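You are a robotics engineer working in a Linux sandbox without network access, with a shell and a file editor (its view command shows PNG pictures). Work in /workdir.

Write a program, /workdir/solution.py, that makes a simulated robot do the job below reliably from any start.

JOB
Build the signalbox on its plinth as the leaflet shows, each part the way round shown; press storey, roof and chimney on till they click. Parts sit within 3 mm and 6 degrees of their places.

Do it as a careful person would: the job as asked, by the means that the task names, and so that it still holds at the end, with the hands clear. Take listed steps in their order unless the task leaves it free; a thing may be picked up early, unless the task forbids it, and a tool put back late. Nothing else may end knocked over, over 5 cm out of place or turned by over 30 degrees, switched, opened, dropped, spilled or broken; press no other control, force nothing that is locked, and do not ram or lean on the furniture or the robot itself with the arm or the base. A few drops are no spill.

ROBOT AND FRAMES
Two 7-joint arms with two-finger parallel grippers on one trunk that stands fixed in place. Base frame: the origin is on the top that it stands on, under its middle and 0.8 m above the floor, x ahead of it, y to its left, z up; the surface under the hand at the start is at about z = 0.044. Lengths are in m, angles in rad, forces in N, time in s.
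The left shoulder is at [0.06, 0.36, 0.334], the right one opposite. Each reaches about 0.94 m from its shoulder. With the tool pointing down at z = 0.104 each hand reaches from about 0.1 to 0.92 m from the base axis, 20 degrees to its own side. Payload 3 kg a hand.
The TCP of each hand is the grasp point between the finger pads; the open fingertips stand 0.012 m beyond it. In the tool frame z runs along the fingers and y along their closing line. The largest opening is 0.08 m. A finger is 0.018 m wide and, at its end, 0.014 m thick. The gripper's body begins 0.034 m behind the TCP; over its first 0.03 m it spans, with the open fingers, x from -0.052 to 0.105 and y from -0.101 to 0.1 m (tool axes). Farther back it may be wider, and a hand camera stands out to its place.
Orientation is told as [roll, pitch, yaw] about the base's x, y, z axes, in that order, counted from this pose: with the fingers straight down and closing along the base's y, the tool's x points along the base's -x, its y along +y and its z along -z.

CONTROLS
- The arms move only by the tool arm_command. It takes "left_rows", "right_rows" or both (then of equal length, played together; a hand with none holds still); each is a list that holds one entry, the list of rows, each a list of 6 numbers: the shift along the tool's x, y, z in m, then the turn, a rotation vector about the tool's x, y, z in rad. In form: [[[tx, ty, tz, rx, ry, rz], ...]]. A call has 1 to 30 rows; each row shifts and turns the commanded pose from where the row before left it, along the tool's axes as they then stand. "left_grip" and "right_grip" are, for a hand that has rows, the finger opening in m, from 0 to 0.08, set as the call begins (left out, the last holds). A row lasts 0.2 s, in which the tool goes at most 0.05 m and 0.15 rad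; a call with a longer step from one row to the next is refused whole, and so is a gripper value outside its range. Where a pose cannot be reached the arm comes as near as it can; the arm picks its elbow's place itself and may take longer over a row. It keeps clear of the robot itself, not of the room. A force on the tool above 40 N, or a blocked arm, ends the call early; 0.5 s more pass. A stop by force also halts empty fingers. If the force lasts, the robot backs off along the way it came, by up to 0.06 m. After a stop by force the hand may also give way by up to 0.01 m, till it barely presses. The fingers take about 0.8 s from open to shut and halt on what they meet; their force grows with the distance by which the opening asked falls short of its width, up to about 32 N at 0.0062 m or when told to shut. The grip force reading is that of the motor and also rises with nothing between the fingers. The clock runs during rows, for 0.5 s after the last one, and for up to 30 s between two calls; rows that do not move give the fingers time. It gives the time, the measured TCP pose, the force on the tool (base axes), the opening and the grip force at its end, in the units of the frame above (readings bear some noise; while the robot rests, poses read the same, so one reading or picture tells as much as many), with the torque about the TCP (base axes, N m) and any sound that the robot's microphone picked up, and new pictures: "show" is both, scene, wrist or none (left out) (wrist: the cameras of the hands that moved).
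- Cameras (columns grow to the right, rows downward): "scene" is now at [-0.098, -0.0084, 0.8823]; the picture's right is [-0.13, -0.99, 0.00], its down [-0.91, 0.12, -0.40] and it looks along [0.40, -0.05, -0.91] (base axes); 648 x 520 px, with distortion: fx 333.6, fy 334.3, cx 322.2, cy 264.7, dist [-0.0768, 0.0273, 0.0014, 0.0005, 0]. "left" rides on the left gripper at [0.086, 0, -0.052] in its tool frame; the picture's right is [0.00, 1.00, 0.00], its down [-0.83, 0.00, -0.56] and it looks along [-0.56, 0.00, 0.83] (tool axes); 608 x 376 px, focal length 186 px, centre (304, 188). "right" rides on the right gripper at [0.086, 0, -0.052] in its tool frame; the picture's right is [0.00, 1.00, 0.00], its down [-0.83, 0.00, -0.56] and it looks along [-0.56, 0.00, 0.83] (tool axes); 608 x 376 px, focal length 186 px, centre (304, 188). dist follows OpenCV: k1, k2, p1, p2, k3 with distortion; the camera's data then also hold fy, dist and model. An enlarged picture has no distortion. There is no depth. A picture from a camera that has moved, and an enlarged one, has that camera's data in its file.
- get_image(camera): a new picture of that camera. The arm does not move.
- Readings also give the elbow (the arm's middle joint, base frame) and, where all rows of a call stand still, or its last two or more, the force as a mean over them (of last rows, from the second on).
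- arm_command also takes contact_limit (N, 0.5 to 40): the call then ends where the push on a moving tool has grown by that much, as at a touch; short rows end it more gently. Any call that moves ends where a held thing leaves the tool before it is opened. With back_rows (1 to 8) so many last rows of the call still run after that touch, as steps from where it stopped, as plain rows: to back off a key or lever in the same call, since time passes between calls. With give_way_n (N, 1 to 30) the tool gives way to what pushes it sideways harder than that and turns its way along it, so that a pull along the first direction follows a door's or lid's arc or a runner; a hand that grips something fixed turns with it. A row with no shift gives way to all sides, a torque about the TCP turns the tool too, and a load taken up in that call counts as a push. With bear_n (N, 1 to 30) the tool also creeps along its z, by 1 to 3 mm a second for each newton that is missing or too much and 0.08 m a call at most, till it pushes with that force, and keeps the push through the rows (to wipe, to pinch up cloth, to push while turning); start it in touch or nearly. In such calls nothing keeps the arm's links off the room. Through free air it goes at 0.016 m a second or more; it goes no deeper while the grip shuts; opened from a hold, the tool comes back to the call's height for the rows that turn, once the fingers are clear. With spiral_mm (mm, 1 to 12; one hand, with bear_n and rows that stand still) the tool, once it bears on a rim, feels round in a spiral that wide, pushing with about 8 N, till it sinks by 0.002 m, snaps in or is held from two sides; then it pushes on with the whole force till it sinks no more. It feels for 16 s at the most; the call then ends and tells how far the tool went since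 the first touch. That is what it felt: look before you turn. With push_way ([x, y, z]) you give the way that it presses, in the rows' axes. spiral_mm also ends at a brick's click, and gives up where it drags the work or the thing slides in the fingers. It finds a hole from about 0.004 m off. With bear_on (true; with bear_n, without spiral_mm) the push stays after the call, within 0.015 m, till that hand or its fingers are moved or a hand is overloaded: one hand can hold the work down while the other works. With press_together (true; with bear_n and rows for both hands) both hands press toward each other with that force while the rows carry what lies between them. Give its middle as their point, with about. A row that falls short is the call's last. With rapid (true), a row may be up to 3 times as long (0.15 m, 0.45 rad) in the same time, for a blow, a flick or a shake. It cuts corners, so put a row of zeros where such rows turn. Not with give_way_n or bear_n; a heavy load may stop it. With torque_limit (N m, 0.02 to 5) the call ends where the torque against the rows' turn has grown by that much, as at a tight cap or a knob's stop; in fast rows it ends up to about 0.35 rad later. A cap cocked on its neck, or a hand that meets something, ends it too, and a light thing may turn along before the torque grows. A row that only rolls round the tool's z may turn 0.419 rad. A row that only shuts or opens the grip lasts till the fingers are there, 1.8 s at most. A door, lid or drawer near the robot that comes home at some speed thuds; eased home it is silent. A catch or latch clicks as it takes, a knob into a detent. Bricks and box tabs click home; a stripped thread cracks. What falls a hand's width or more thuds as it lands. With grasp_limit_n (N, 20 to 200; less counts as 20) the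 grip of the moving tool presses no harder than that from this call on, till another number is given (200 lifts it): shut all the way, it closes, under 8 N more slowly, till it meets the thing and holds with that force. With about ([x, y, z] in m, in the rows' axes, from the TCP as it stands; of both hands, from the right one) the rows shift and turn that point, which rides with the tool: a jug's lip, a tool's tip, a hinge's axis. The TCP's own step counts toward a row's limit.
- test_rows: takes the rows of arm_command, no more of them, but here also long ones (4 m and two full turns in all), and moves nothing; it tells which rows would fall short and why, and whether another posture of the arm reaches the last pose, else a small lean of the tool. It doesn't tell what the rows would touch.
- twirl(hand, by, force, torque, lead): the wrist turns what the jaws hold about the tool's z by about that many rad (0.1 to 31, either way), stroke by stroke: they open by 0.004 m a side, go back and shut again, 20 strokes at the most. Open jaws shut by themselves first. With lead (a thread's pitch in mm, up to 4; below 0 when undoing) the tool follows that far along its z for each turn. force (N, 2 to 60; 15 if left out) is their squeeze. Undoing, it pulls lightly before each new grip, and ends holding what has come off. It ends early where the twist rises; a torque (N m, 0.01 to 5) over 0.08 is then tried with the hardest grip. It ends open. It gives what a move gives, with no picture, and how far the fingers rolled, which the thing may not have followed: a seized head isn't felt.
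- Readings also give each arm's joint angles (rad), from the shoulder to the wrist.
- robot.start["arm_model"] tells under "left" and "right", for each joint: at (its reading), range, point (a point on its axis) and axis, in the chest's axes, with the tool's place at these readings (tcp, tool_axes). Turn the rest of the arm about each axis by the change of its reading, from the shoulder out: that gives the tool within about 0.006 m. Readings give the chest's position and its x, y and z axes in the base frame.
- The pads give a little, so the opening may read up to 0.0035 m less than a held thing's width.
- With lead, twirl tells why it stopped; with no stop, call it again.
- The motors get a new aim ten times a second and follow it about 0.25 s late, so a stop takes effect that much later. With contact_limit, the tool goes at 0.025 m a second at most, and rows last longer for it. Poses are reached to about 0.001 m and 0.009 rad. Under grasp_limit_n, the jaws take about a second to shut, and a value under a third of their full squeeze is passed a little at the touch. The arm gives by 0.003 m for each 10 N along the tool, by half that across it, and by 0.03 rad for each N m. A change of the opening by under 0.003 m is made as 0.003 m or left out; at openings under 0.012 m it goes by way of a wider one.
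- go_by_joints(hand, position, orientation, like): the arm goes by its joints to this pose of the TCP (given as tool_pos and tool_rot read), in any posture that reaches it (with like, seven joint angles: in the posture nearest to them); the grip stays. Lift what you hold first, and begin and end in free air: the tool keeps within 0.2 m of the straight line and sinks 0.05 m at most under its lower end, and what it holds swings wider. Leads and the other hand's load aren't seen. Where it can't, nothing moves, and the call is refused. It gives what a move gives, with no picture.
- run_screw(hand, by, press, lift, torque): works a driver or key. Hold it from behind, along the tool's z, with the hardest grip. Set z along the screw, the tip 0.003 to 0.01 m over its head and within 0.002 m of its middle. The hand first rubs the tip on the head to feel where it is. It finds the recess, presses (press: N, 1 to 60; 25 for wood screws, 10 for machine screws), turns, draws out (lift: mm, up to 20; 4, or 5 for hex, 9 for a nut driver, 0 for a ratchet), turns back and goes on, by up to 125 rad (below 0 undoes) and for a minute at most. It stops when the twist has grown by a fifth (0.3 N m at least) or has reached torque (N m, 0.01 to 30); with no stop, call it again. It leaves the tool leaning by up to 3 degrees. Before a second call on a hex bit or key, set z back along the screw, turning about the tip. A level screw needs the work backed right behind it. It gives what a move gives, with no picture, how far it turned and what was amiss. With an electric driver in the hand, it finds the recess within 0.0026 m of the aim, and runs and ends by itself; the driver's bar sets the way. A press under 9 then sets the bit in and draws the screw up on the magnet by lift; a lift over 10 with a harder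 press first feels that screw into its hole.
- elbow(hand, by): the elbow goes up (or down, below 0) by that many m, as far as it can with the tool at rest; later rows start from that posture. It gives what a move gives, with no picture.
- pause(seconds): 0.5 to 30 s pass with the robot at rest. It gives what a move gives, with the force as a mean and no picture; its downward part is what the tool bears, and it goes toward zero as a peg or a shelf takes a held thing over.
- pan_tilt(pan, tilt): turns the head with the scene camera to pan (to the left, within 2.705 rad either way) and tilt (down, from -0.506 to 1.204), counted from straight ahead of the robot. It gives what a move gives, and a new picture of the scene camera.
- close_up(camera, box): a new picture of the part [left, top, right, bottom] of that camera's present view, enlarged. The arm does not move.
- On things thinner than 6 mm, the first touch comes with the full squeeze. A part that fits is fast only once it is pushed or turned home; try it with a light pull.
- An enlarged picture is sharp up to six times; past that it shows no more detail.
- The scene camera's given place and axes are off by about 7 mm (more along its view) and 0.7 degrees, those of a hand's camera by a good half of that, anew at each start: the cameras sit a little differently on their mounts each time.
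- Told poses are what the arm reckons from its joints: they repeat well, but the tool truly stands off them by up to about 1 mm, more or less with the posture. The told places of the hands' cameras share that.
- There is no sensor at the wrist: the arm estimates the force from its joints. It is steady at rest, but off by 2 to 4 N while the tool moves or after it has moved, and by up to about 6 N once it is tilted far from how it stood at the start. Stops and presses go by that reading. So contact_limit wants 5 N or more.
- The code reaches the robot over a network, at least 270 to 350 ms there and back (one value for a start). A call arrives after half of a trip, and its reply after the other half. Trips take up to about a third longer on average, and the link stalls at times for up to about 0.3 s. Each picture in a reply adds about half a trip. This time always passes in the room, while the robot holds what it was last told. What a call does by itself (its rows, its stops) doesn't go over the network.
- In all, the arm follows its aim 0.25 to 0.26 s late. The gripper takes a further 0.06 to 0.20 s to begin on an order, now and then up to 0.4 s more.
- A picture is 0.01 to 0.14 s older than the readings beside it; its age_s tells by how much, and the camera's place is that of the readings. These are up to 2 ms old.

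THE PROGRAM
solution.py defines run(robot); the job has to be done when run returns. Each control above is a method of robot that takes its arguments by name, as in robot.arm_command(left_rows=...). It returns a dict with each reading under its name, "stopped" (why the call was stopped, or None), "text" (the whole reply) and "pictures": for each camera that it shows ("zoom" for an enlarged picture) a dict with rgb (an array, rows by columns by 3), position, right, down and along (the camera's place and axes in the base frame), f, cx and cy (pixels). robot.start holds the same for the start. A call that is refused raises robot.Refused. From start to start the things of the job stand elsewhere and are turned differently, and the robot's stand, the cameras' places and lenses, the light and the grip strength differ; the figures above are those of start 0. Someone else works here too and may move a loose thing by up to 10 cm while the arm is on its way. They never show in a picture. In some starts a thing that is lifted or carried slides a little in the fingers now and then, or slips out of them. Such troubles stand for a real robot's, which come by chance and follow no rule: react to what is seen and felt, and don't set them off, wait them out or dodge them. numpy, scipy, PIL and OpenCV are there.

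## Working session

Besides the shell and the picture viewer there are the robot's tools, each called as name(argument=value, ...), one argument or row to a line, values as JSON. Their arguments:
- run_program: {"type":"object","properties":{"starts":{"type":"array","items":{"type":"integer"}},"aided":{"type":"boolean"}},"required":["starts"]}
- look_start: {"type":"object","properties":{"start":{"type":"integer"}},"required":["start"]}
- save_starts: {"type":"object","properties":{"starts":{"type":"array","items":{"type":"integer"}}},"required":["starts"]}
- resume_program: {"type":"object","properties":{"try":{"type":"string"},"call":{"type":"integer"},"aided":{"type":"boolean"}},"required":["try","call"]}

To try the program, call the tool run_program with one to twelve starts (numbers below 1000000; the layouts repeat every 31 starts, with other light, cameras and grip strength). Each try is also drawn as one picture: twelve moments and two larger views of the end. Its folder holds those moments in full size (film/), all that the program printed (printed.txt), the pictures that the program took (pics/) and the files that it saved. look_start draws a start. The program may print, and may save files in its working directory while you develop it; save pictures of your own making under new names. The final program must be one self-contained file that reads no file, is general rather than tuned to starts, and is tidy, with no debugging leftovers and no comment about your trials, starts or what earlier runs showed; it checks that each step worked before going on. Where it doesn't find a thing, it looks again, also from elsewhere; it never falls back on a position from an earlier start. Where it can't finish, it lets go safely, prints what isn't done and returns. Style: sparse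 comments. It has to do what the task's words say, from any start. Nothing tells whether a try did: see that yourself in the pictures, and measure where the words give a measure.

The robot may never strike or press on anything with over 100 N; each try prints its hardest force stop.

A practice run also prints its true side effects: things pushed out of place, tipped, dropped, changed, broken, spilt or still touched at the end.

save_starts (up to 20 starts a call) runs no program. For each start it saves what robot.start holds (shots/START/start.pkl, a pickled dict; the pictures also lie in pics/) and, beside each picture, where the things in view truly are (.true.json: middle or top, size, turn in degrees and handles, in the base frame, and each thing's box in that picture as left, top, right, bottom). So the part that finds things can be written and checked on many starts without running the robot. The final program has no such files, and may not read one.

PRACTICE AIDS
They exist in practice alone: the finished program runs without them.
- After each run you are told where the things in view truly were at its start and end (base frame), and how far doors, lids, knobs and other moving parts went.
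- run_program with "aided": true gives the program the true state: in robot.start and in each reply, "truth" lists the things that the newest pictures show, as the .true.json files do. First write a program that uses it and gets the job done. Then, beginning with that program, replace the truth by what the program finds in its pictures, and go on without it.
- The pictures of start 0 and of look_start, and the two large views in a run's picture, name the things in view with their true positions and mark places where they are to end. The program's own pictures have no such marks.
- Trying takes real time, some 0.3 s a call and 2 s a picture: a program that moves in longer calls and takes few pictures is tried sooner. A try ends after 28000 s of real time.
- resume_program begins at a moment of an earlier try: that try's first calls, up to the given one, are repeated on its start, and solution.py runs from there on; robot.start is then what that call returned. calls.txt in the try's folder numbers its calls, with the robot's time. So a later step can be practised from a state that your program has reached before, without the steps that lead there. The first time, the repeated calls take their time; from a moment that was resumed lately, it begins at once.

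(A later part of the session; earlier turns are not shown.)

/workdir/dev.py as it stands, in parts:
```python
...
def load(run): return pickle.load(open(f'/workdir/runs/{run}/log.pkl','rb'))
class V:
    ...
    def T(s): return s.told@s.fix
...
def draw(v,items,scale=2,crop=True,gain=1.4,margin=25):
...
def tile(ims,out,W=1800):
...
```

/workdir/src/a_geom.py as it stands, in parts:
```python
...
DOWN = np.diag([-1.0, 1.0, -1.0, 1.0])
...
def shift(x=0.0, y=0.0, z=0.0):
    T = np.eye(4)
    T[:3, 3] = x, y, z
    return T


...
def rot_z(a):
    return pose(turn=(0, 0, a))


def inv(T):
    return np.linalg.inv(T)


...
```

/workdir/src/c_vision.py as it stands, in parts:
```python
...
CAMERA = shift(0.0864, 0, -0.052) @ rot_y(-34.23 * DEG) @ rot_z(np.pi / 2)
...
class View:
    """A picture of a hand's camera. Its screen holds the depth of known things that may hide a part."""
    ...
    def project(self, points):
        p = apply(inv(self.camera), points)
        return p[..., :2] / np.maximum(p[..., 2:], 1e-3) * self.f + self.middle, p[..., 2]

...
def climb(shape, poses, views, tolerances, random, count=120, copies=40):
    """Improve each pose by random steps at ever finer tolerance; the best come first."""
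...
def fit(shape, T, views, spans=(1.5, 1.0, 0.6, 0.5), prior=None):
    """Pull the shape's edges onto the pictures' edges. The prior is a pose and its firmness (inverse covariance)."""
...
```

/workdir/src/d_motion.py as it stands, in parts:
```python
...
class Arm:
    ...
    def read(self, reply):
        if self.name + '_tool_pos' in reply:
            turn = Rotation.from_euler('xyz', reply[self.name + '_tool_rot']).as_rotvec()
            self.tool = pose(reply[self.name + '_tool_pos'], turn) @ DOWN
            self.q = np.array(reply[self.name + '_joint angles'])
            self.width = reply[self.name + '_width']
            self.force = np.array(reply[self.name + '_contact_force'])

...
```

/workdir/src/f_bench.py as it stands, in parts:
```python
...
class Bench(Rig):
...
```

run_program(
  starts=[62,64,65,67,68,70,74,77],
  aided=true,
)

```text
start 62: the program ran to its end; ended at 201 s after 109 calls; force stops 0; side effects: none; picture: runs/012_start62/film.png
truly, at the start (base frame, m): long blind wall middle [0.497, 0.26, 0.044], turned -90.0 degrees; short blind wall middle [0.407, 0.26, 0.044], turned -90.0 degrees; door wall middle [0.362, 0.26, 0.044], turned -90.0 degrees; window wall middle [0.452, 0.26, 0.044], turned -90.0 degrees; plank floor middle [0.194, 0.246, 0.02], turned 1.0 degrees; lever frame middle [0.17, 0.054, 0.02], turned 85.0 degrees; black model heater middle [0.257, -0.31, 0.036], turned -90.0 degrees; green staircase middle [0.332, 0.018, 0.046], turned 151.0 degrees; glazed storey middle [0.27, 0.138, 0.042], turned 91.0 degrees; slate roof middle [0.242, -0.054, 0.031], turned -105.0 degrees; brick chimney middle [0.243, -0.459, 0.022], turned -154.0 degrees; leaflet middle [0.44, -0.257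, 0.147], turned -90.0 degrees; digger stick middle [0.629, -0.412, 0.229], turned to -0.0 degrees (shut 0.0, open 28.0); servo push rod middle [0.612, -0.422, 0.214], turned to 0.0 degrees (shut 0.0, open 80.0); bucket rocker middle [0.603, -0.405, 0.184], turned to -0.0 degrees (shut 0.0, open 80.0); bucket link middle [0.595, -0.403, 0.173], turned to 0.0 degrees (shut 0.0, open 80.0)
truly, at the end (base frame, m): long blind wall middle [0.497, 0.26, 0.044], turned -90.0 degrees; short blind wall middle [0.407, 0.26, 0.044], turned -90.0 degrees; door wall middle [0.362, 0.26, 0.044], turned -90.0 degrees; window wall middle [0.452, 0.26, 0.044], turned -90.0 degrees; plank floor middle [0.194, 0.246, 0.02], turned 1.0 degrees; lever frame middle [0.17, 0.054, 0.02], turned 85.0 degrees; black model heater middle [0.257, -0.31, 0.036], turned -90.0 degrees; green staircase middle [0.332, 0.018, 0.046], turned 151.0 degrees; glazed storey middle [0.27, 0.138, 0.042], turned 91.0 degrees; slate roof middle [0.242, -0.054, 0.031], turned -105.0 degrees; brick chimney middle [0.243, -0.459, 0.022], turned -154.0 degrees; signalbox kit board middle [0.367, -0.07, 0.015], turned -90.0 degrees; stone plinth middle [0.429, 0.068, 0.049], turned -90.0 degrees; leaflet middle [0.44, -0.257, 0.147], turned -90.0 degrees; tied bundle of pipes middle [0.577, -0.116, 0.072], turned -90.0 degrees; yellow wagon fourth wheelset middle [0.594, -0.009, 0.024], turned to -0.0 degrees (shut 0.0, open 360.0)
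truly, parts that move: digger stick turns from 0 (shut) to 28 (open) degrees: -0 at the start, -0 to -0 on the way, -0 at the end; servo push rod turns from 0 (shut) to 80 (open) degrees: 0 at the start, 0 to 0 on the way, 0 at the end; bucket rocker turns from 0 (shut) to 80 (open) degrees: -0 at the start, -0 to -0 on the way, -0 at the end; bucket link turns from 0 (shut) to 80 (open) degrees: 0 at the start, 0 to 0 on the way, 0 at the end; yellow wagon fourth wheelset turns from 0 (shut) to 360 (open) degrees: -0 at the start, -0 to -0 on the way, -0 at the end; yellow wagon third wheelset turns from 0 (shut) to 360 (open) degrees: -0 at the start, -0 to -0 on the way, -0 at the end; digger coupler turns from 0 (shut) to 22 (open) degrees: -0 at the start, -0 to -0 on the way, -0 at the end; digger boom turns from 0 (shut) to 24 (open) degrees: -0 at the start, -0 to -0 on the way, -0 at the end
[0 0s p0] REFUSED go_by_joints it found no way there; nothing moved
[1 5s p0] REFUSED go_by_joints it found no way there; nothing moved
[20 40s p7] calibrate left 0.865 [428.5  79.7  23.9] [  0.1  -0.1 -90. ]
[34 66s p13] REFUSED go_by_joints it found no way there; nothing moved
[50 96s p19] calibrate right 0.666 [429.3  80.1  25. ] [ -0.   -0.5 -89.4]
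[82 161s p29] REFUSED go_by_joints it found no way there; nothing moved
[105 200s p39] end

start 64: the program ran to its end; ended at 191 s after 101 calls; force stops 0; side effects: none; picture: runs/012_start64/film.png
truly, at the start (base frame, m): long blind wall middle [0.497, 0.26, 0.044], turned -90.0 degrees; short blind wall middle [0.407, 0.26, 0.044], turned -90.0 degrees; door wall middle [0.362, 0.26, 0.044], turned -90.0 degrees; window wall middle [0.452, 0.26, 0.044], turned -90.0 degrees; plank floor middle [0.173, 0.205, 0.013], turned 78.0 degrees; lever frame middle [0.158, -0.042, 0.02], turned 126.0 degrees; black model heater middle [0.253, -0.455, 0.036], turned 141.0 degrees; green staircase middle [0.161, -0.225, 0.032], turned -67.0 degrees; glazed storey middle [0.295, 0.103, 0.042], turned -17.0 degrees; slate roof middle [0.269, -0.048, 0.031], turned -90.0 degrees; brick chimney middle [0.274, -0.273, 0.022], turned -175.0 degrees; leaflet middle [0.44, -0.257, 0.147], turned -90.0 degrees; tied bundle of pipes middle [0.577, -0.116, 0.072], turned -90.0 degrees; pipe with the small wire loop middle [0.613, -0.105, 0.071], turned -90.0 degrees; yellow wagon middle [0.594, -0.122, 0.04], turned -90.0 degrees; signalbox kit board middle [0.367, -0.07, 0.015], turned -90.0 degrees
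truly, at the end (base frame, m): long blind wall middle [0.497, 0.26, 0.044], turned -90.0 degrees; short blind wall middle [0.407, 0.26, 0.044], turned -90.0 degrees; door wall middle [0.362, 0.26, 0.044], turned -90.0 degrees; window wall middle [0.452, 0.26, 0.044], turned -90.0 degrees; plank floor middle [0.173, 0.205, 0.013], turned 78.0 degrees; lever frame middle [0.158, -0.042, 0.02], turned 126.0 degrees; black model heater middle [0.253, -0.455, 0.036], turned 141.0 degrees; green staircase middle [0.161, -0.225, 0.032], turned -67.0 degrees; glazed storey middle [0.295, 0.103, 0.042], turned -17.0 degrees; slate roof middle [0.269, -0.048, 0.031], turned -90.0 degrees; brick chimney middle [0.274, -0.273, 0.022], turned -175.0 degrees; stone plinth middle [0.429, 0.068, 0.049], turned -90.0 degrees; signalbox kit board middle [0.367, -0.07, 0.015], turned -90.0 degrees; yellow wagon fourth wheelset middle [0.594, -0.009, 0.024], turned to -0.0 degrees (shut 0.0, open 360.0); tied bundle of pipes middle [0.577, -0.116, 0.072], turned -90.0 degrees; pipe with the small wire loop middle [0.613, -0.105, 0.071], turned -90.0 degrees
truly, parts that move: yellow wagon fourth wheelset turns from 0 (shut) to 360 (open) degrees: -0 at the start, -0 to -0 on the way, -0 at the end; servo horn turns from 0 (shut) to 80 (open) degrees: -0 at the start, -0 to -0 on the way, -0 at the end; digger stick turns from 0 (shut) to 28 (open) degrees: -0 at the start, -0 to -0 on the way, -0 at the end; servo push rod turns from 0 (shut) to 80 (open) degrees: 0 at the start, 0 to 0 on the way, 0 at the end; yellow wagon third wheelset turns from 0 (shut) to 360 (open) degrees: -0 at the start, -0 to -0 on the way, -0 at the end; digger boom turns from 0 (shut) to 24 (open) degrees: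 -0 at the start, -0 to -0 on the way, -0 at the end
[0 0s p0] REFUSED go_by_joints it found no way there; nothing moved
[1 5s p0] REFUSED go_by_joints it found no way there; nothing moved
[19 42s p7] calibrate left 0.879 [428.9  81.3  24.4] [  0.1   0.1 -89.9]
[33 68s p13] REFUSED go_by_joints it found no way there; nothing moved
[34 70s p13] REFUSED go_by_joints it found no way there; nothing moved
[50 100s p19] calibrate right 0.9 [429.8  79.8  24.3] [  0.   -0.  -89.9]
[97 190s p39] end

start 65: the program ran to its end; ended at 184 s after 107 calls; force stops 0; side effects: none; picture: runs/012_start65/film.png
truly, at the start (base frame, m): long blind wall middle [0.497, 0.26, 0.044], turned -90.0 degrees; short blind wall middle [0.407, 0.26, 0.044], turned -90.0 degrees; door wall middle [0.362, 0.26, 0.044], turned -90.0 degrees; window wall middle [0.452, 0.26, 0.044], turned -90.0 degrees; plank floor middle [0.189, 0.273, 0.019], turned 41.0 degrees; lever frame middle [0.261, 0.053, 0.034], turned -45.0 degrees; black model heater middle [0.257, -0.31, 0.036], turned -90.0 degrees; green staircase middle [0.179, -0.016, 0.039], turned 132.0 degrees; glazed storey middle [0.159, 0.142, 0.036], turned 172.0 degrees; slate roof middle [0.197, -0.19, 0.029], turned 11.0 degrees; brick chimney middle [0.322, -0.306, 0.022], turned -1.0 degrees; tied bundle of pipes middle [0.577, -0.116, 0.072], turned -90.0 degrees; pipe with the small wire loop middle [0.613, -0.105, 0.071], turned -90.0 degrees; yellow wagon middle [0.594, -0.122, 0.04], turned -90.0 degrees; model yard hut middle [0.691, -0.086, 0.075], turned -90.0 degrees; model goods shed middle [0.755, -0.15, 0.085], turned -90.0 degrees
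truly, at the end (base frame, m): long blind wall middle [0.497, 0.26, 0.044], turned -90.0 degrees; short blind wall middle [0.407, 0.26, 0.044], turned -90.0 degrees; door wall middle [0.362, 0.26, 0.044], turned -90.0 degrees; window wall middle [0.452, 0.26, 0.044], turned -90.0 degrees; plank floor middle [0.189, 0.273, 0.019], turned 41.0 degrees; lever frame middle [0.261, 0.053, 0.034], turned -45.0 degrees; black model heater middle [0.257, -0.31, 0.036], turned -90.0 degrees; green staircase middle [0.179, -0.016, 0.039], turned 132.0 degrees; glazed storey middle [0.159, 0.142, 0.036], turned 172.0 degrees; slate roof middle [0.197, -0.19, 0.029], turned 11.0 degrees; brick chimney middle [0.322, -0.306, 0.022], turned -1.0 degrees; stone plinth middle [0.429, 0.068, 0.049], turned -90.0 degrees; signalbox kit board middle [0.367, -0.07, 0.015], turned -90.0 degrees; yellow wagon fourth wheelset middle [0.594, -0.009, 0.024], turned to -0.0 degrees (shut 0.0, open 360.0); tied bundle of pipes middle [0.577, -0.116, 0.072], turned -90.0 degrees; pipe with the small wire loop middle [0.613, -0.105, 0.071], turned -90.0 degrees
truly, parts that move: digger stick turns from 0 (shut) to 28 (open) degrees: -0 at the start, -0 to -0 on the way, -0 at the end; servo push rod turns from 0 (shut) to 80 (open) degrees: 0 at the start, 0 to 0 on the way, 0 at the end; bucket rocker turns from 0 (shut) to 80 (open) degrees: -0 at the start, -0 to -0 on the way, -0 at the end; bucket link turns from 0 (shut) to 80 (open) degrees: 0 at the start, 0 to 0 on the way, 0 at the end; yellow wagon fourth wheelset turns from 0 (shut) to 360 (open) degrees: -0 at the start, -0 to -0 on the way, -0 at the end; yellow wagon third wheelset turns from 0 (shut) to 360 (open) degrees: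 -0 at the start, -0 to -0 on the way, -0 at the end; lifting hook turns from 0 (shut) to 70 (open) degrees: -0 at the start, -0 to -0 on the way, -0 at the end; digger coupler turns from 0 (shut) to 22 (open) degrees: -0 at the start, -0 to -0 on the way, -0 at the end
[0 0s p0] REFUSED go_by_joints it found no way there; nothing moved
[1 5s p0] REFUSED go_by_joints it found no way there; nothing moved
[20 43s p7] calibrate left 0.904 [430.2  80.7  23.4] [  0.1   0.1 -90. ]
[34 68s p13] REFUSED go_by_joints it found no way there; nothing moved
[35 70s p13] REFUSED go_by_joints it found no way there; nothing moved
[52 101s p19] calibrate right 0.895 [429.1  80.4  24.2] [  0.    0.1 -90. ]
[77 145s p29] REFUSED go_by_joints it found no way there; nothing moved
[78 148s p29] REFUSED go_by_joints it found no way there; nothing moved
[101 183s p39] end

start 67: the program ran to its end; ended at 209 s after 117 calls; force stops 0; side effects: none; picture: runs/012_start67/film.png
truly, at the start (base frame, m): long blind wall middle [0.497, 0.26, 0.044], turned -90.0 degrees; short blind wall middle [0.407, 0.26, 0.044], turned -90.0 degrees; door wall middle [0.362, 0.26, 0.044], turned -90.0 degrees; window wall middle [0.452, 0.26, 0.044], turned -90.0 degrees; plank floor middle [0.372, 0.359, 0.018], turned 82.0 degrees; lever frame middle [0.211, -0.278, 0.034], turned 135.0 degrees; black model heater middle [0.257, -0.31, 0.036], turned -90.0 degrees; green staircase middle [0.293, -0.175, 0.046], turned 125.0 degrees; glazed storey middle [0.161, 0.17, 0.036], turned -174.0 degrees; slate roof middle [0.164, -0.067, 0.021], turned 83.0 degrees; brick chimney middle [0.261, -0.429, 0.022], turned 146.0 degrees; stick push rod middle [0.655, -0.417, 0.261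], turned to 0.0 degrees (shut 0.0, open 80.0); digger stick middle [0.629, -0.412, 0.229], turned to -0.0 degrees (shut 0.0, open 28.0); tied bundle of pipes middle [0.577, -0.116, 0.072], turned -90.0 degrees; model goods shed middle [0.755, -0.15, 0.085], turned -90.0 degrees; pipe with the small wire loop middle [0.613, -0.105, 0.071], turned -90.0 degrees
truly, at the end (base frame, m): long blind wall middle [0.497, 0.26, 0.044], turned -90.0 degrees; short blind wall middle [0.407, 0.26, 0.044], turned -90.0 degrees; door wall middle [0.362, 0.26, 0.044], turned -90.0 degrees; window wall middle [0.452, 0.26, 0.044], turned -90.0 degrees; plank floor middle [0.372, 0.359, 0.018], turned 82.0 degrees; lever frame middle [0.211, -0.278, 0.034], turned 135.0 degrees; black model heater middle [0.257, -0.31, 0.036], turned -90.0 degrees; green staircase middle [0.293, -0.175, 0.046], turned 125.0 degrees; glazed storey middle [0.161, 0.17, 0.036], turned -174.0 degrees; slate roof middle [0.164, -0.067, 0.021], turned 83.0 degrees; brick chimney middle [0.261, -0.429, 0.022], turned 146.0 degrees; stone plinth middle [0.429, 0.068, 0.049], turned -90.0 degrees; signalbox kit board middle [0.367, -0.07, 0.015], turned -90.0 degrees; yellow wagon fourth wheelset middle [0.594, -0.009, 0.024], turned to -0.0 degrees (shut 0.0, open 360.0); tied bundle of pipes middle [0.577, -0.116, 0.072], turned -90.0 degrees; red tape gun middle [0.054, 0.26, -0.201], turned 0.0 degrees
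truly, parts that move: stick push rod turns from 0 (shut) to 80 (open) degrees: 0 at the start, 0 to 0 on the way, 0 at the end; digger stick turns from 0 (shut) to 28 (open) degrees: -0 at the start, -0 to -0 on the way, -0 at the end; servo push rod turns from 0 (shut) to 80 (open) degrees: 0 at the start, 0 to 0 on the way, 0 at the end; stick servo horn turns from 0 (shut) to 80 (open) degrees: -0 at the start, -0 to -0 on the way, -0 at the end; yellow wagon fourth wheelset turns from 0 (shut) to 360 (open) degrees: -0 at the start, -0 to -0 on the way, -0 at the end; bucket link turns from 0 (shut) to 80 (open) degrees: 0 at the start, 0 to 0 on the way, 0 at the end; bucket rocker turns from 0 (shut) to 80 (open) degrees: -0 at the start, -0 to -0 on the way, -0 at the end; yellow wagon third wheelset turns from 0 (shut) to 360 (open) degrees: -0 at the start, -0 to -0 on the way, -0 at the end
[0 0s p0] REFUSED go_by_joints it found no way there; nothing moved
[1 6s p0] REFUSED go_by_joints it found no way there; nothing moved
[2 8s p0] REFUSED go_by_joints it found no way there; nothing moved
[19 43s p7] calibrate left 0.91 [429.   80.8  23.4] [  0.   -0.  -89.9]
[33 69s p13] REFUSED go_by_joints it found no way there; nothing moved
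[50 101s p19] calibrate right 0.898 [429.4  79.7  23.8] [  0.   -0.  -89.9]
[90 175s p31] REFUSED go_by_joints it found no way there; nothing moved
[91 177s p31] REFUSED go_by_joints it found no way there; nothing moved
[111 209s p39] end

start 68: the program ran to its end; ended at 218 s after 111 calls; force stops 0; side effects: none; picture: runs/012_start68/film.png
truly, at the start (base frame, m): long blind wall middle [0.497, 0.31, 0.044], turned -90.0 degrees; short blind wall middle [0.407, 0.31, 0.044], turned -90.0 degrees; door wall middle [0.362, 0.31, 0.044], turned -90.0 degrees; window wall middle [0.452, 0.31, 0.044], turned -90.0 degrees; plank floor middle [0.279, 0.35, 0.023], turned -23.0 degrees; lever frame middle [0.169, -0.12, 0.02], turned -175.0 degrees; black model heater middle [0.257, -0.26, 0.036], turned -90.0 degrees; green staircase middle [0.222, -0.384, 0.046], turned -168.0 degrees; glazed storey middle [0.176, 0.232, 0.037], turned -163.0 degrees; slate roof middle [0.263, 0.02, 0.031], turned -113.0 degrees; brick chimney middle [0.304, -0.267, 0.022], turned 66.0 degrees; model yard hut middle [0.691, -0.036, 0.075], turned -90.0 degrees; pipe with the small wire loop middle [0.613, -0.055, 0.071], turned -90.0 degrees; tied bundle of pipes middle [0.577, -0.067, 0.072], turned -90.0 degrees; model goods shed middle [0.755, -0.101, 0.085], turned -90.0 degrees; yellow wagon middle [0.594, -0.072, 0.04], turned -90.0 degrees
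truly, at the end (base frame, m): long blind wall middle [0.497, 0.31, 0.044], turned -90.0 degrees; short blind wall middle [0.407, 0.31, 0.044], turned -90.0 degrees; door wall middle [0.362, 0.31, 0.044], turned -90.0 degrees; window wall middle [0.452, 0.31, 0.044], turned -90.0 degrees; plank floor middle [0.279, 0.35, 0.023], turned -23.0 degrees; lever frame middle [0.169, -0.12, 0.02], turned -175.0 degrees; black model heater middle [0.257, -0.26, 0.036], turned -90.0 degrees; green staircase middle [0.222, -0.384, 0.046], turned -168.0 degrees; glazed storey middle [0.176, 0.232, 0.037], turned -163.0 degrees; slate roof middle [0.263, 0.02, 0.031], turned -113.0 degrees; brick chimney middle [0.304, -0.267, 0.022], turned 66.0 degrees; stone plinth middle [0.429, 0.118, 0.049], turned -90.0 degrees; signalbox kit board middle [0.367, -0.02, 0.015], turned -90.0 degrees; yellow wagon fourth wheelset middle [0.594, 0.041, 0.024], turned to -0.0 degrees (shut 0.0, open 360.0); tied bundle of pipes middle [0.577, -0.067, 0.072], turned -90.0 degrees; red tape gun middle [0.054, 0.31, -0.201], turned 0.0 degrees
truly, parts that move: digger stick turns from 0 (shut) to 28 (open) degrees: -0 at the start, -0 to -0 on the way, -0 at the end; servo push rod turns from 0 (shut) to 80 (open) degrees: 0 at the start, 0 to 0 on the way, 0 at the end; bucket rocker turns from 0 (shut) to 80 (open) degrees: -0 at the start, -0 to -0 on the way, -0 at the end; bucket link turns from 0 (shut) to 80 (open) degrees: 0 at the start, 0 to 0 on the way, 0 at the end; yellow wagon fourth wheelset turns from 0 (shut) to 360 (open) degrees: -0 at the start, -0 to -0 on the way, -0 at the end; yellow wagon third wheelset turns from 0 (shut) to 360 (open) degrees: -0 at the start, -0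 to -0 on the way, -0 at the end; digger coupler turns from 0 (shut) to 22 (open) degrees: -0 at the start, -0 to -0 on the way, -0 at the end; yellow wagon coupling loop turns from 0 (shut) to 50 (open) degrees: -0 at the start, -0 to -0 on the way, -0 at the end
[1 5s p0] REFUSED go_by_joints it found no way there; nothing moved
[2 7s p0] REFUSED go_by_joints it found no way there; nothing moved
[21 48s p7] calibrate left 0.898 [429.1 129.2  23.6] [ -0.   -0.  -89.9]
[33 68s p13] REFUSED go_by_joints it found no way there; nothing moved
[34 71s p13] REFUSED go_by_joints it found no way there; nothing moved
[49 100s p19] calibrate right 0.877 [429.1 129.1  24.2] [ -0.   -0.1 -90. ]
[85 178s p31] REFUSED go_by_joints it found no way there; nothing moved
[106 217s p39] end

start 70: the program ran to its end; ended at 235 s after 122 calls; force stops 0; side effects: none; picture: runs/012_start70/film.png
truly, at the start (base frame, m): long blind wall middle [0.497, 0.21, 0.044], turned -90.0 degrees; short blind wall middle [0.407, 0.21, 0.044], turned -90.0 degrees; door wall middle [0.362, 0.21, 0.044], turned -90.0 degrees; window wall middle [0.452, 0.21, 0.044], turned -90.0 degrees; plank floor middle [0.261, 0.239, 0.023], turned 8.0 degrees; lever frame middle [0.216, -0.453, 0.034], turned 2.0 degrees; black model heater middle [0.257, -0.36, 0.036], turned -90.0 degrees; green staircase middle [0.144, -0.21, 0.011], turned 98.0 degrees; glazed storey middle [0.241, 0.022, 0.042], turned -19.0 degrees; slate roof middle [0.269, -0.098, 0.031], turned -90.0 degrees; brick chimney middle [0.295, -0.428, 0.022], turned -7.0 degrees; leaflet middle [0.44, -0.307, 0.147], turned -90.0 degrees; tied bundle of pipes middle [0.577, -0.166, 0.072], turned -90.0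 degrees; bucket link middle [0.595, -0.453, 0.173], turned to 0.0 degrees (shut 0.0, open 80.0); bucket rocker middle [0.603, -0.455, 0.184], turned to -0.0 degrees (shut 0.0, open 80.0); yellow wagon middle [0.594, -0.172, 0.04], turned -90.0 degrees
truly, at the end (base frame, m): long blind wall middle [0.497, 0.21, 0.044], turned -90.0 degrees; short blind wall middle [0.407, 0.21, 0.044], turned -90.0 degrees; door wall middle [0.362, 0.21, 0.044], turned -90.0 degrees; window wall middle [0.452, 0.21, 0.044], turned -90.0 degrees; plank floor middle [0.261, 0.239, 0.023], turned 8.0 degrees; lever frame middle [0.216, -0.453, 0.034], turned 2.0 degrees; black model heater middle [0.257, -0.36, 0.036], turned -90.0 degrees; green staircase middle [0.144, -0.21, 0.011], turned 98.0 degrees; glazed storey middle [0.241, 0.022, 0.042], turned -19.0 degrees; slate roof middle [0.269, -0.098, 0.031], turned -90.0 degrees; brick chimney middle [0.295, -0.428, 0.022], turned -7.0 degrees; stone plinth middle [0.429, 0.018, 0.049], turned -90.0 degrees; signalbox kit board middle [0.367, -0.12, 0.015], turned -90.0 degrees; yellow wagon fourth wheelset middle [0.594, -0.059, 0.024], turned to -0.0 degrees (shut 0.0, open 360.0)
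truly, parts that move: bucket link turns from 0 (shut) to 80 (open) degrees: 0 at the start, 0 to 0 on the way, 0 at the end; bucket rocker turns from 0 (shut) to 80 (open) degrees: -0 at the start, -0 to -0 on the way, -0 at the end; digger stick turns from 0 (shut) to 28 (open) degrees: -0 at the start, -0 to -0 on the way, -0 at the end; servo push rod turns from 0 (shut) to 80 (open) degrees: 0 at the start, 0 to 0 on the way, 0 at the end; yellow wagon fourth wheelset turns from 0 (shut) to 360 (open) degrees: -0 at the start, -0 to -0 on the way, -0 at the end; yellow wagon third wheelset turns from 0 (shut) to 360 (open) degrees: -0 at the start, -0 to -0 on the way, -0 at the end; lifting hook turns from 0 (shut) to 70 (open) degrees: -0 at the start, -0 to -0 on the way, -0 at the end; red wagon second wheelset turns from 0 (shut) to 360 (open) degrees: 0 at the start, 0 to 0 on the way, 0 at the end
[0 0s p0] REFUSED go_by_joints it found no way there; nothing moved
[1 5s p0] REFUSED go_by_joints it found no way there; nothing moved
[18 39s p7] calibrate left 0.883 [429.8  29.2  22.4] [ -0.1  -0.1 -90. ]
[31 66s p13] REFUSED go_by_joints it found no way there; nothing moved
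[32 69s p13] REFUSED go_by_joints it found no way there; nothing moved
[50 102s p19] calibrate right 0.9 [428.   30.3  23. ] [ -0.1   0.1 -90.1]
[94 193s p32] REFUSED go_by_joints it found no way there; nothing moved
[95 195s p32] REFUSED go_by_joints it found no way there; nothing moved
[96 197s p32] REFUSED go_by_joints it found no way there; nothing moved
[115 234s p39] end

start 74: the program ran to its end; ended at 185 s after 108 calls; force stops 0; side effects: none; picture: runs/012_start74/film.png
truly, at the start (base frame, m): long blind wall middle [0.497, 0.26, 0.044], turned -90.0 degrees; short blind wall middle [0.407, 0.26, 0.044], turned -90.0 degrees; door wall middle [0.362, 0.26, 0.044], turned -90.0 degrees; window wall middle [0.452, 0.26, 0.044], turned -90.0 degrees; plank floor middle [0.232, 0.28, 0.023], turned -172.0 degrees; lever frame middle [0.166, -0.198, 0.02], turned -58.0 degrees; black model heater middle [0.257, -0.31, 0.036], turned -90.0 degrees; green staircase middle [0.339, 0.117, 0.046], turned -14.0 degrees; glazed storey middle [0.21, 0.127, 0.042], turned -49.0 degrees; slate roof middle [0.216, -0.054, 0.031], turned -30.0 degrees; brick chimney middle [0.241, -0.424, 0.022], turned 51.0 degrees; tied bundle of pipes middle [0.577, -0.116, 0.072], turned -90.0 degrees; pipe with the small wire loop middle [0.613, -0.105, 0.071], turned -90.0 degrees; yellow wagon middle [0.594, -0.122, 0.04], turned -90.0 degrees; model yard hut middle [0.691, -0.086, 0.075], turned -90.0 degrees; leaflet middle [0.44, -0.257, 0.147], turned -90.0 degrees
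truly, at the end (base frame, m): long blind wall middle [0.497, 0.26, 0.044], turned -90.0 degrees; short blind wall middle [0.407, 0.26, 0.044], turned -90.0 degrees; door wall middle [0.362, 0.26, 0.044], turned -90.0 degrees; window wall middle [0.452, 0.26, 0.044], turned -90.0 degrees; plank floor middle [0.232, 0.28, 0.023], turned -172.0 degrees; lever frame middle [0.166, -0.198, 0.02], turned -58.0 degrees; black model heater middle [0.257, -0.31, 0.036], turned -90.0 degrees; green staircase middle [0.339, 0.117, 0.046], turned -14.0 degrees; glazed storey middle [0.21, 0.127, 0.042], turned -49.0 degrees; slate roof middle [0.216, -0.054, 0.031], turned -30.0 degrees; brick chimney middle [0.241, -0.424, 0.022], turned 51.0 degrees; signalbox kit board middle [0.367, -0.07, 0.015], turned -90.0 degrees; stone plinth middle [0.429, 0.068, 0.049], turned -90.0 degrees; leaflet middle [0.44, -0.257, 0.147], turned -90.0 degrees; yellow wagon fourth wheelset middle [0.594, -0.009, 0.024], turned to -0.0 degrees (shut 0.0, open 360.0); tied bundle of pipes middle [0.577, -0.116, 0.072], turned -90.0 degrees
truly, parts that move: stick push rod turns from 0 (shut) to 80 (open) degrees: 0 at the start, 0 to 0 on the way, 0 at the end; digger stick turns from 0 (shut) to 28 (open) degrees: -0 at the start, -0 to -0 on the way, -0 at the end; servo push rod turns from 0 (shut) to 80 (open) degrees: 0 at the start, 0 to 0 on the way, 0 at the end; stick servo horn turns from 0 (shut) to 80 (open) degrees: -0 at the start, -0 to -0 on the way, -0 at the end; yellow wagon fourth wheelset turns from 0 (shut) to 360 (open) degrees: -0 at the start, -0 to -0 on the way, -0 at the end; bucket link turns from 0 (shut) to 80 (open) degrees: 0 at the start, 0 to 0 on the way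, 0 at the end; bucket rocker turns from 0 (shut) to 80 (open) degrees: -0 at the start, -0 to -0 on the way, -0 at the end; yellow wagon third wheelset turns from 0 (shut) to 360 (open) degrees: -0 at the start, -0 to -0 on the way, -0 at the end
[0 0s p0] REFUSED go_by_joints it found no way there; nothing moved
[1 5s p0] REFUSED go_by_joints it found no way there; nothing moved
[20 41s p7] calibrate left 0.886 [429.2  80.1  24.2] [  0.1  -0.  -89.9]
[34 65s p13] REFUSED go_by_joints it found no way there; nothing moved
[35 68s p13] REFUSED go_by_joints it found no way there; nothing moved
[51 95s p19] calibrate right 0.841 [429.   81.   24.1] [  0.1   0.1 -90.1]
[78 145s p29] REFUSED go_by_joints it found no way there; nothing moved
[79 147s p29] REFUSED go_by_joints it found no way there; nothing moved
[102 184s p39] end

start 77: the program ran to its end; ended at 217 s after 113 calls; force stops 0; side effects: none; picture: runs/012_start77/film.png
truly, at the start (base frame, m): long blind wall middle [0.497, 0.26, 0.044], turned -90.0 degrees; short blind wall middle [0.407, 0.26, 0.044], turned -90.0 degrees; door wall middle [0.362, 0.26, 0.044], turned -90.0 degrees; window wall middle [0.452, 0.26, 0.044], turned -90.0 degrees; plank floor middle [0.256, 0.289, 0.023], turned 25.0 degrees; lever frame middle [0.171, -0.189, 0.006], turned -63.0 degrees; black model heater middle [0.279, -0.459, 0.036], turned 18.0 degrees; green staircase middle [0.184, -0.302, 0.032], turned -179.0 degrees; glazed storey middle [0.163, 0.106, 0.036], turned 24.0 degrees; slate roof middle [0.232, -0.058, 0.031], turned 124.0 degrees; brick chimney middle [0.258, -0.389, 0.022], turned 22.0 degrees; stick push rod middle [0.655, -0.417, 0.261], turned to 0.0 degrees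 (shut 0.0, open 80.0); digger stick middle [0.629, -0.412, 0.229], turned to -0.0 degrees (shut 0.0, open 28.0); servo horn middle [0.626, -0.425, 0.238], turned to -0.0 degrees (shut 0.0, open 80.0); stick servo horn middle [0.661, -0.42, 0.237], turned to -0.0 degrees (shut 0.0, open 80.0); servo push rod middle [0.612, -0.422, 0.214], turned to 0.0 degrees (shut 0.0, open 80.0)
truly, at the end (base frame, m): long blind wall middle [0.497, 0.26, 0.044], turned -90.0 degrees; short blind wall middle [0.407, 0.26, 0.044], turned -90.0 degrees; door wall middle [0.362, 0.26, 0.044], turned -90.0 degrees; window wall middle [0.452, 0.26, 0.044], turned -90.0 degrees; plank floor middle [0.256, 0.289, 0.023], turned 25.0 degrees; lever frame middle [0.171, -0.189, 0.006], turned -63.0 degrees; black model heater middle [0.279, -0.459, 0.036], turned 18.0 degrees; green staircase middle [0.184, -0.302, 0.032], turned -179.0 degrees; glazed storey middle [0.163, 0.106, 0.036], turned 24.0 degrees; slate roof middle [0.232, -0.058, 0.031], turned 124.0 degrees; brick chimney middle [0.258, -0.389, 0.022], turned 22.0 degrees; stone plinth middle [0.429, 0.068, 0.049], turned -90.0 degrees; signalbox kit board middle [0.367, -0.07, 0.015], turned -90.0 degrees; yellow wagon fourth wheelset middle [0.594, -0.009, 0.024], turned to -0.0 degrees (shut 0.0, open 360.0); tied bundle of pipes middle [0.577, -0.116, 0.072], turned -90.0 degrees; leaflet middle [0.44, -0.257, 0.147], turned -90.0 degrees
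truly, parts that move: stick push rod turns from 0 (shut) to 80 (open) degrees: 0 at the start, 0 to 0 on the way, 0 at the end; digger stick turns from 0 (shut) to 28 (open) degrees: -0 at the start, -0 to -0 on the way, -0 at the end; servo horn turns from 0 (shut) to 80 (open) degrees: -0 at the start, -0 to -0 on the way, -0 at the end; stick servo horn turns from 0 (shut) to 80 (open) degrees: -0 at the start, -0 to -0 on the way, -0 at the end; servo push rod turns from 0 (shut) to 80 (open) degrees: 0 at the start, 0 to 0 on the way, 0 at the end; yellow wagon fourth wheelset turns from 0 (shut) to 360 (open) degrees: -0 at the start, -0 to -0 on the way, -0 at the end; bucket link turns from 0 (shut) to 80 (open) degrees: 0 at the start, 0 to 0 on the way, 0 at the end; bucket rocker turns from 0 (shut) to 80 (open) degrees: -0 at the start, -0 to -0 on the way, -0 at the end
[0 0s p0] REFUSED go_by_joints it found no way there; nothing moved
[1 5s p0] REFUSED go_by_joints it found no way there; nothing moved
[20 45s p7] calibrate left 0.882 [429.3  80.8  23.5] [  0.2   0.  -90. ]
[34 71s p13] REFUSED go_by_joints it found no way there; nothing moved
[50 100s p19] calibrate right 0.896 [429.2  80.4  24.4] [  0.    0.1 -89.9]
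[90 182s p31] REFUSED go_by_joints it found no way there; nothing moved
[109 216s p39] end
```

```bash
cd /workdir; cat > off.py <<'E'
from dev import *
import time,types
exec(open('/workdir/src/d_motion.py').read());exec(open('/workdir/src/f_bench.py').read())
def mkviews(L,final=True):
    arms={n:types.SimpleNamespace(name=n,mount_error=np.eye(4),white=np.ones(3,np.float32)) for n in('left','right')}
    vs=[]
    for i,l in enumerate(L):
        a=arms[l['cam']];a.mount_error=l['mount'];a.white=l['white']
        v=View(l['pic'],a,l['hands']);v.tag=l['tag'];v.id=i;v.l=l;vs.append(v)
    return arms,vs
def show(v,items,scale=1.5,crop=True,gain=1.3):
    o=types.SimpleNamespace(rgb=v.rgb,T=v.camera,proj=lambda P:v.project(P)[0])
    im=draw(o,items,scale,crop,gain).copy()
    if im.size: cv2.putText(im,'%d %s'%(v.id,v.arm.name[0]),(3,14),0,0.5,(0,255,255))
    return im
rng=np.random.default_rng(0)
import glob
RUNS=[os.path.basename(r) for r in sorted(glob.glob('/workdir/runs/012_*'))]
B=Bench(types.SimpleNamespace(start=pickle.load(open('/workdir/shots/0/start.pkl','rb'))))
PT=B.named
NAMES={'plinth': 'stone plinth', 'floor': 'plank floor', 'heater': 'black model heater', 'storey': 'glazed storey', 'roof': 'slate roof', 'chimney': 'brick chimney', 'stairs': 'green staircase'}
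def desc(T): return '%s %s'%(np.round(T[:3,3]*1e3,1),np.round(Rotation.from_matrix(T[:3,:3]).as_euler('xyz',True),2))
def tr(L,n): return L[-1]['truth'].get(NAMES.get(n,n))
E
cat > t.py <<'E'
from off import *
L=load('012_start62');arms,vs=mkviews(L);K=L[-1]['poses']['plinth'][0]
pv=[v for v in vs if v.tag=='plinth'][3:]
K=shift(.429,.080,.024)@rot_z(-np.pi/2)
for v in pv:
    f=fit(PT['plinth'].shape,climb(PT['plinth'].shape,np.array([K]*4),[v],[.004]*5+[.002]*5,rng,200)[0][0],[v]);print(v.id,v.arm.name,desc(f.pose),round(f.share,2),desc(v.told@inv(CAMERA)@DOWN))
print([desc(a.mount_error) for a in arms.values()])
tile([show(v,[(PT['plinth'].shape,K)],0.75,False) for v in vs if v.tag in('plinth','survey','white')],'v/a.png',1850)
E
python3 t.py
```

```text
3 left [428.5  79.6  24.2] [  0.1   -0.07 -90.  ] 0.87 [395.1  47.1 327.4] [-0.2   0.05 30.  ]
4 left [428.3  79.7  23.9] [  0.05   0.01 -90.08] 0.87 [458.6  84.1 326.9] [   0.07    0.09 -149.83]
5 left [428.2  79.8  24. ] [  0.11   0.   -89.88] 0.88 [231.4  11.2 246.5] [ 42.13  -8.06 -55.26]
6 left [428.6  79.4  23.4] [  0.13  -0.23 -90.01] 0.86 [346.3  95.7 316.7] [  17.48    9.16 -115.4 ]
15 right [428.8  79.2  25.4] [  0.12  -0.26 -89.57] 0.91 [483.5  96.8 221.8] [-17.55   9.12 -34.42]
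16 right [429.1  80.3  25.2] [  0.31  -0.2  -89.48] 0.91 [349.6  22.4 208.2] [ -0.16 -30.19  30.17]
17 right [429.6  81.   26.4] [  0.22  -0.26 -89.7 ] 0.91 [359.1 170.8 184.2] [-42.19  -7.93  25.44]
18 right [429.6  79.7  24.7] [  0.25  -0.25 -89.61] 0.83 [507.1 112.4 207.9] [   0.36  -29.93 -150.22]
['[ 4.7  2.3 -0.1] [-0.23  0.08 -0.46]', '[0.4 2.8 4.2] [-0.54  0.21 -0.3 ]']
```

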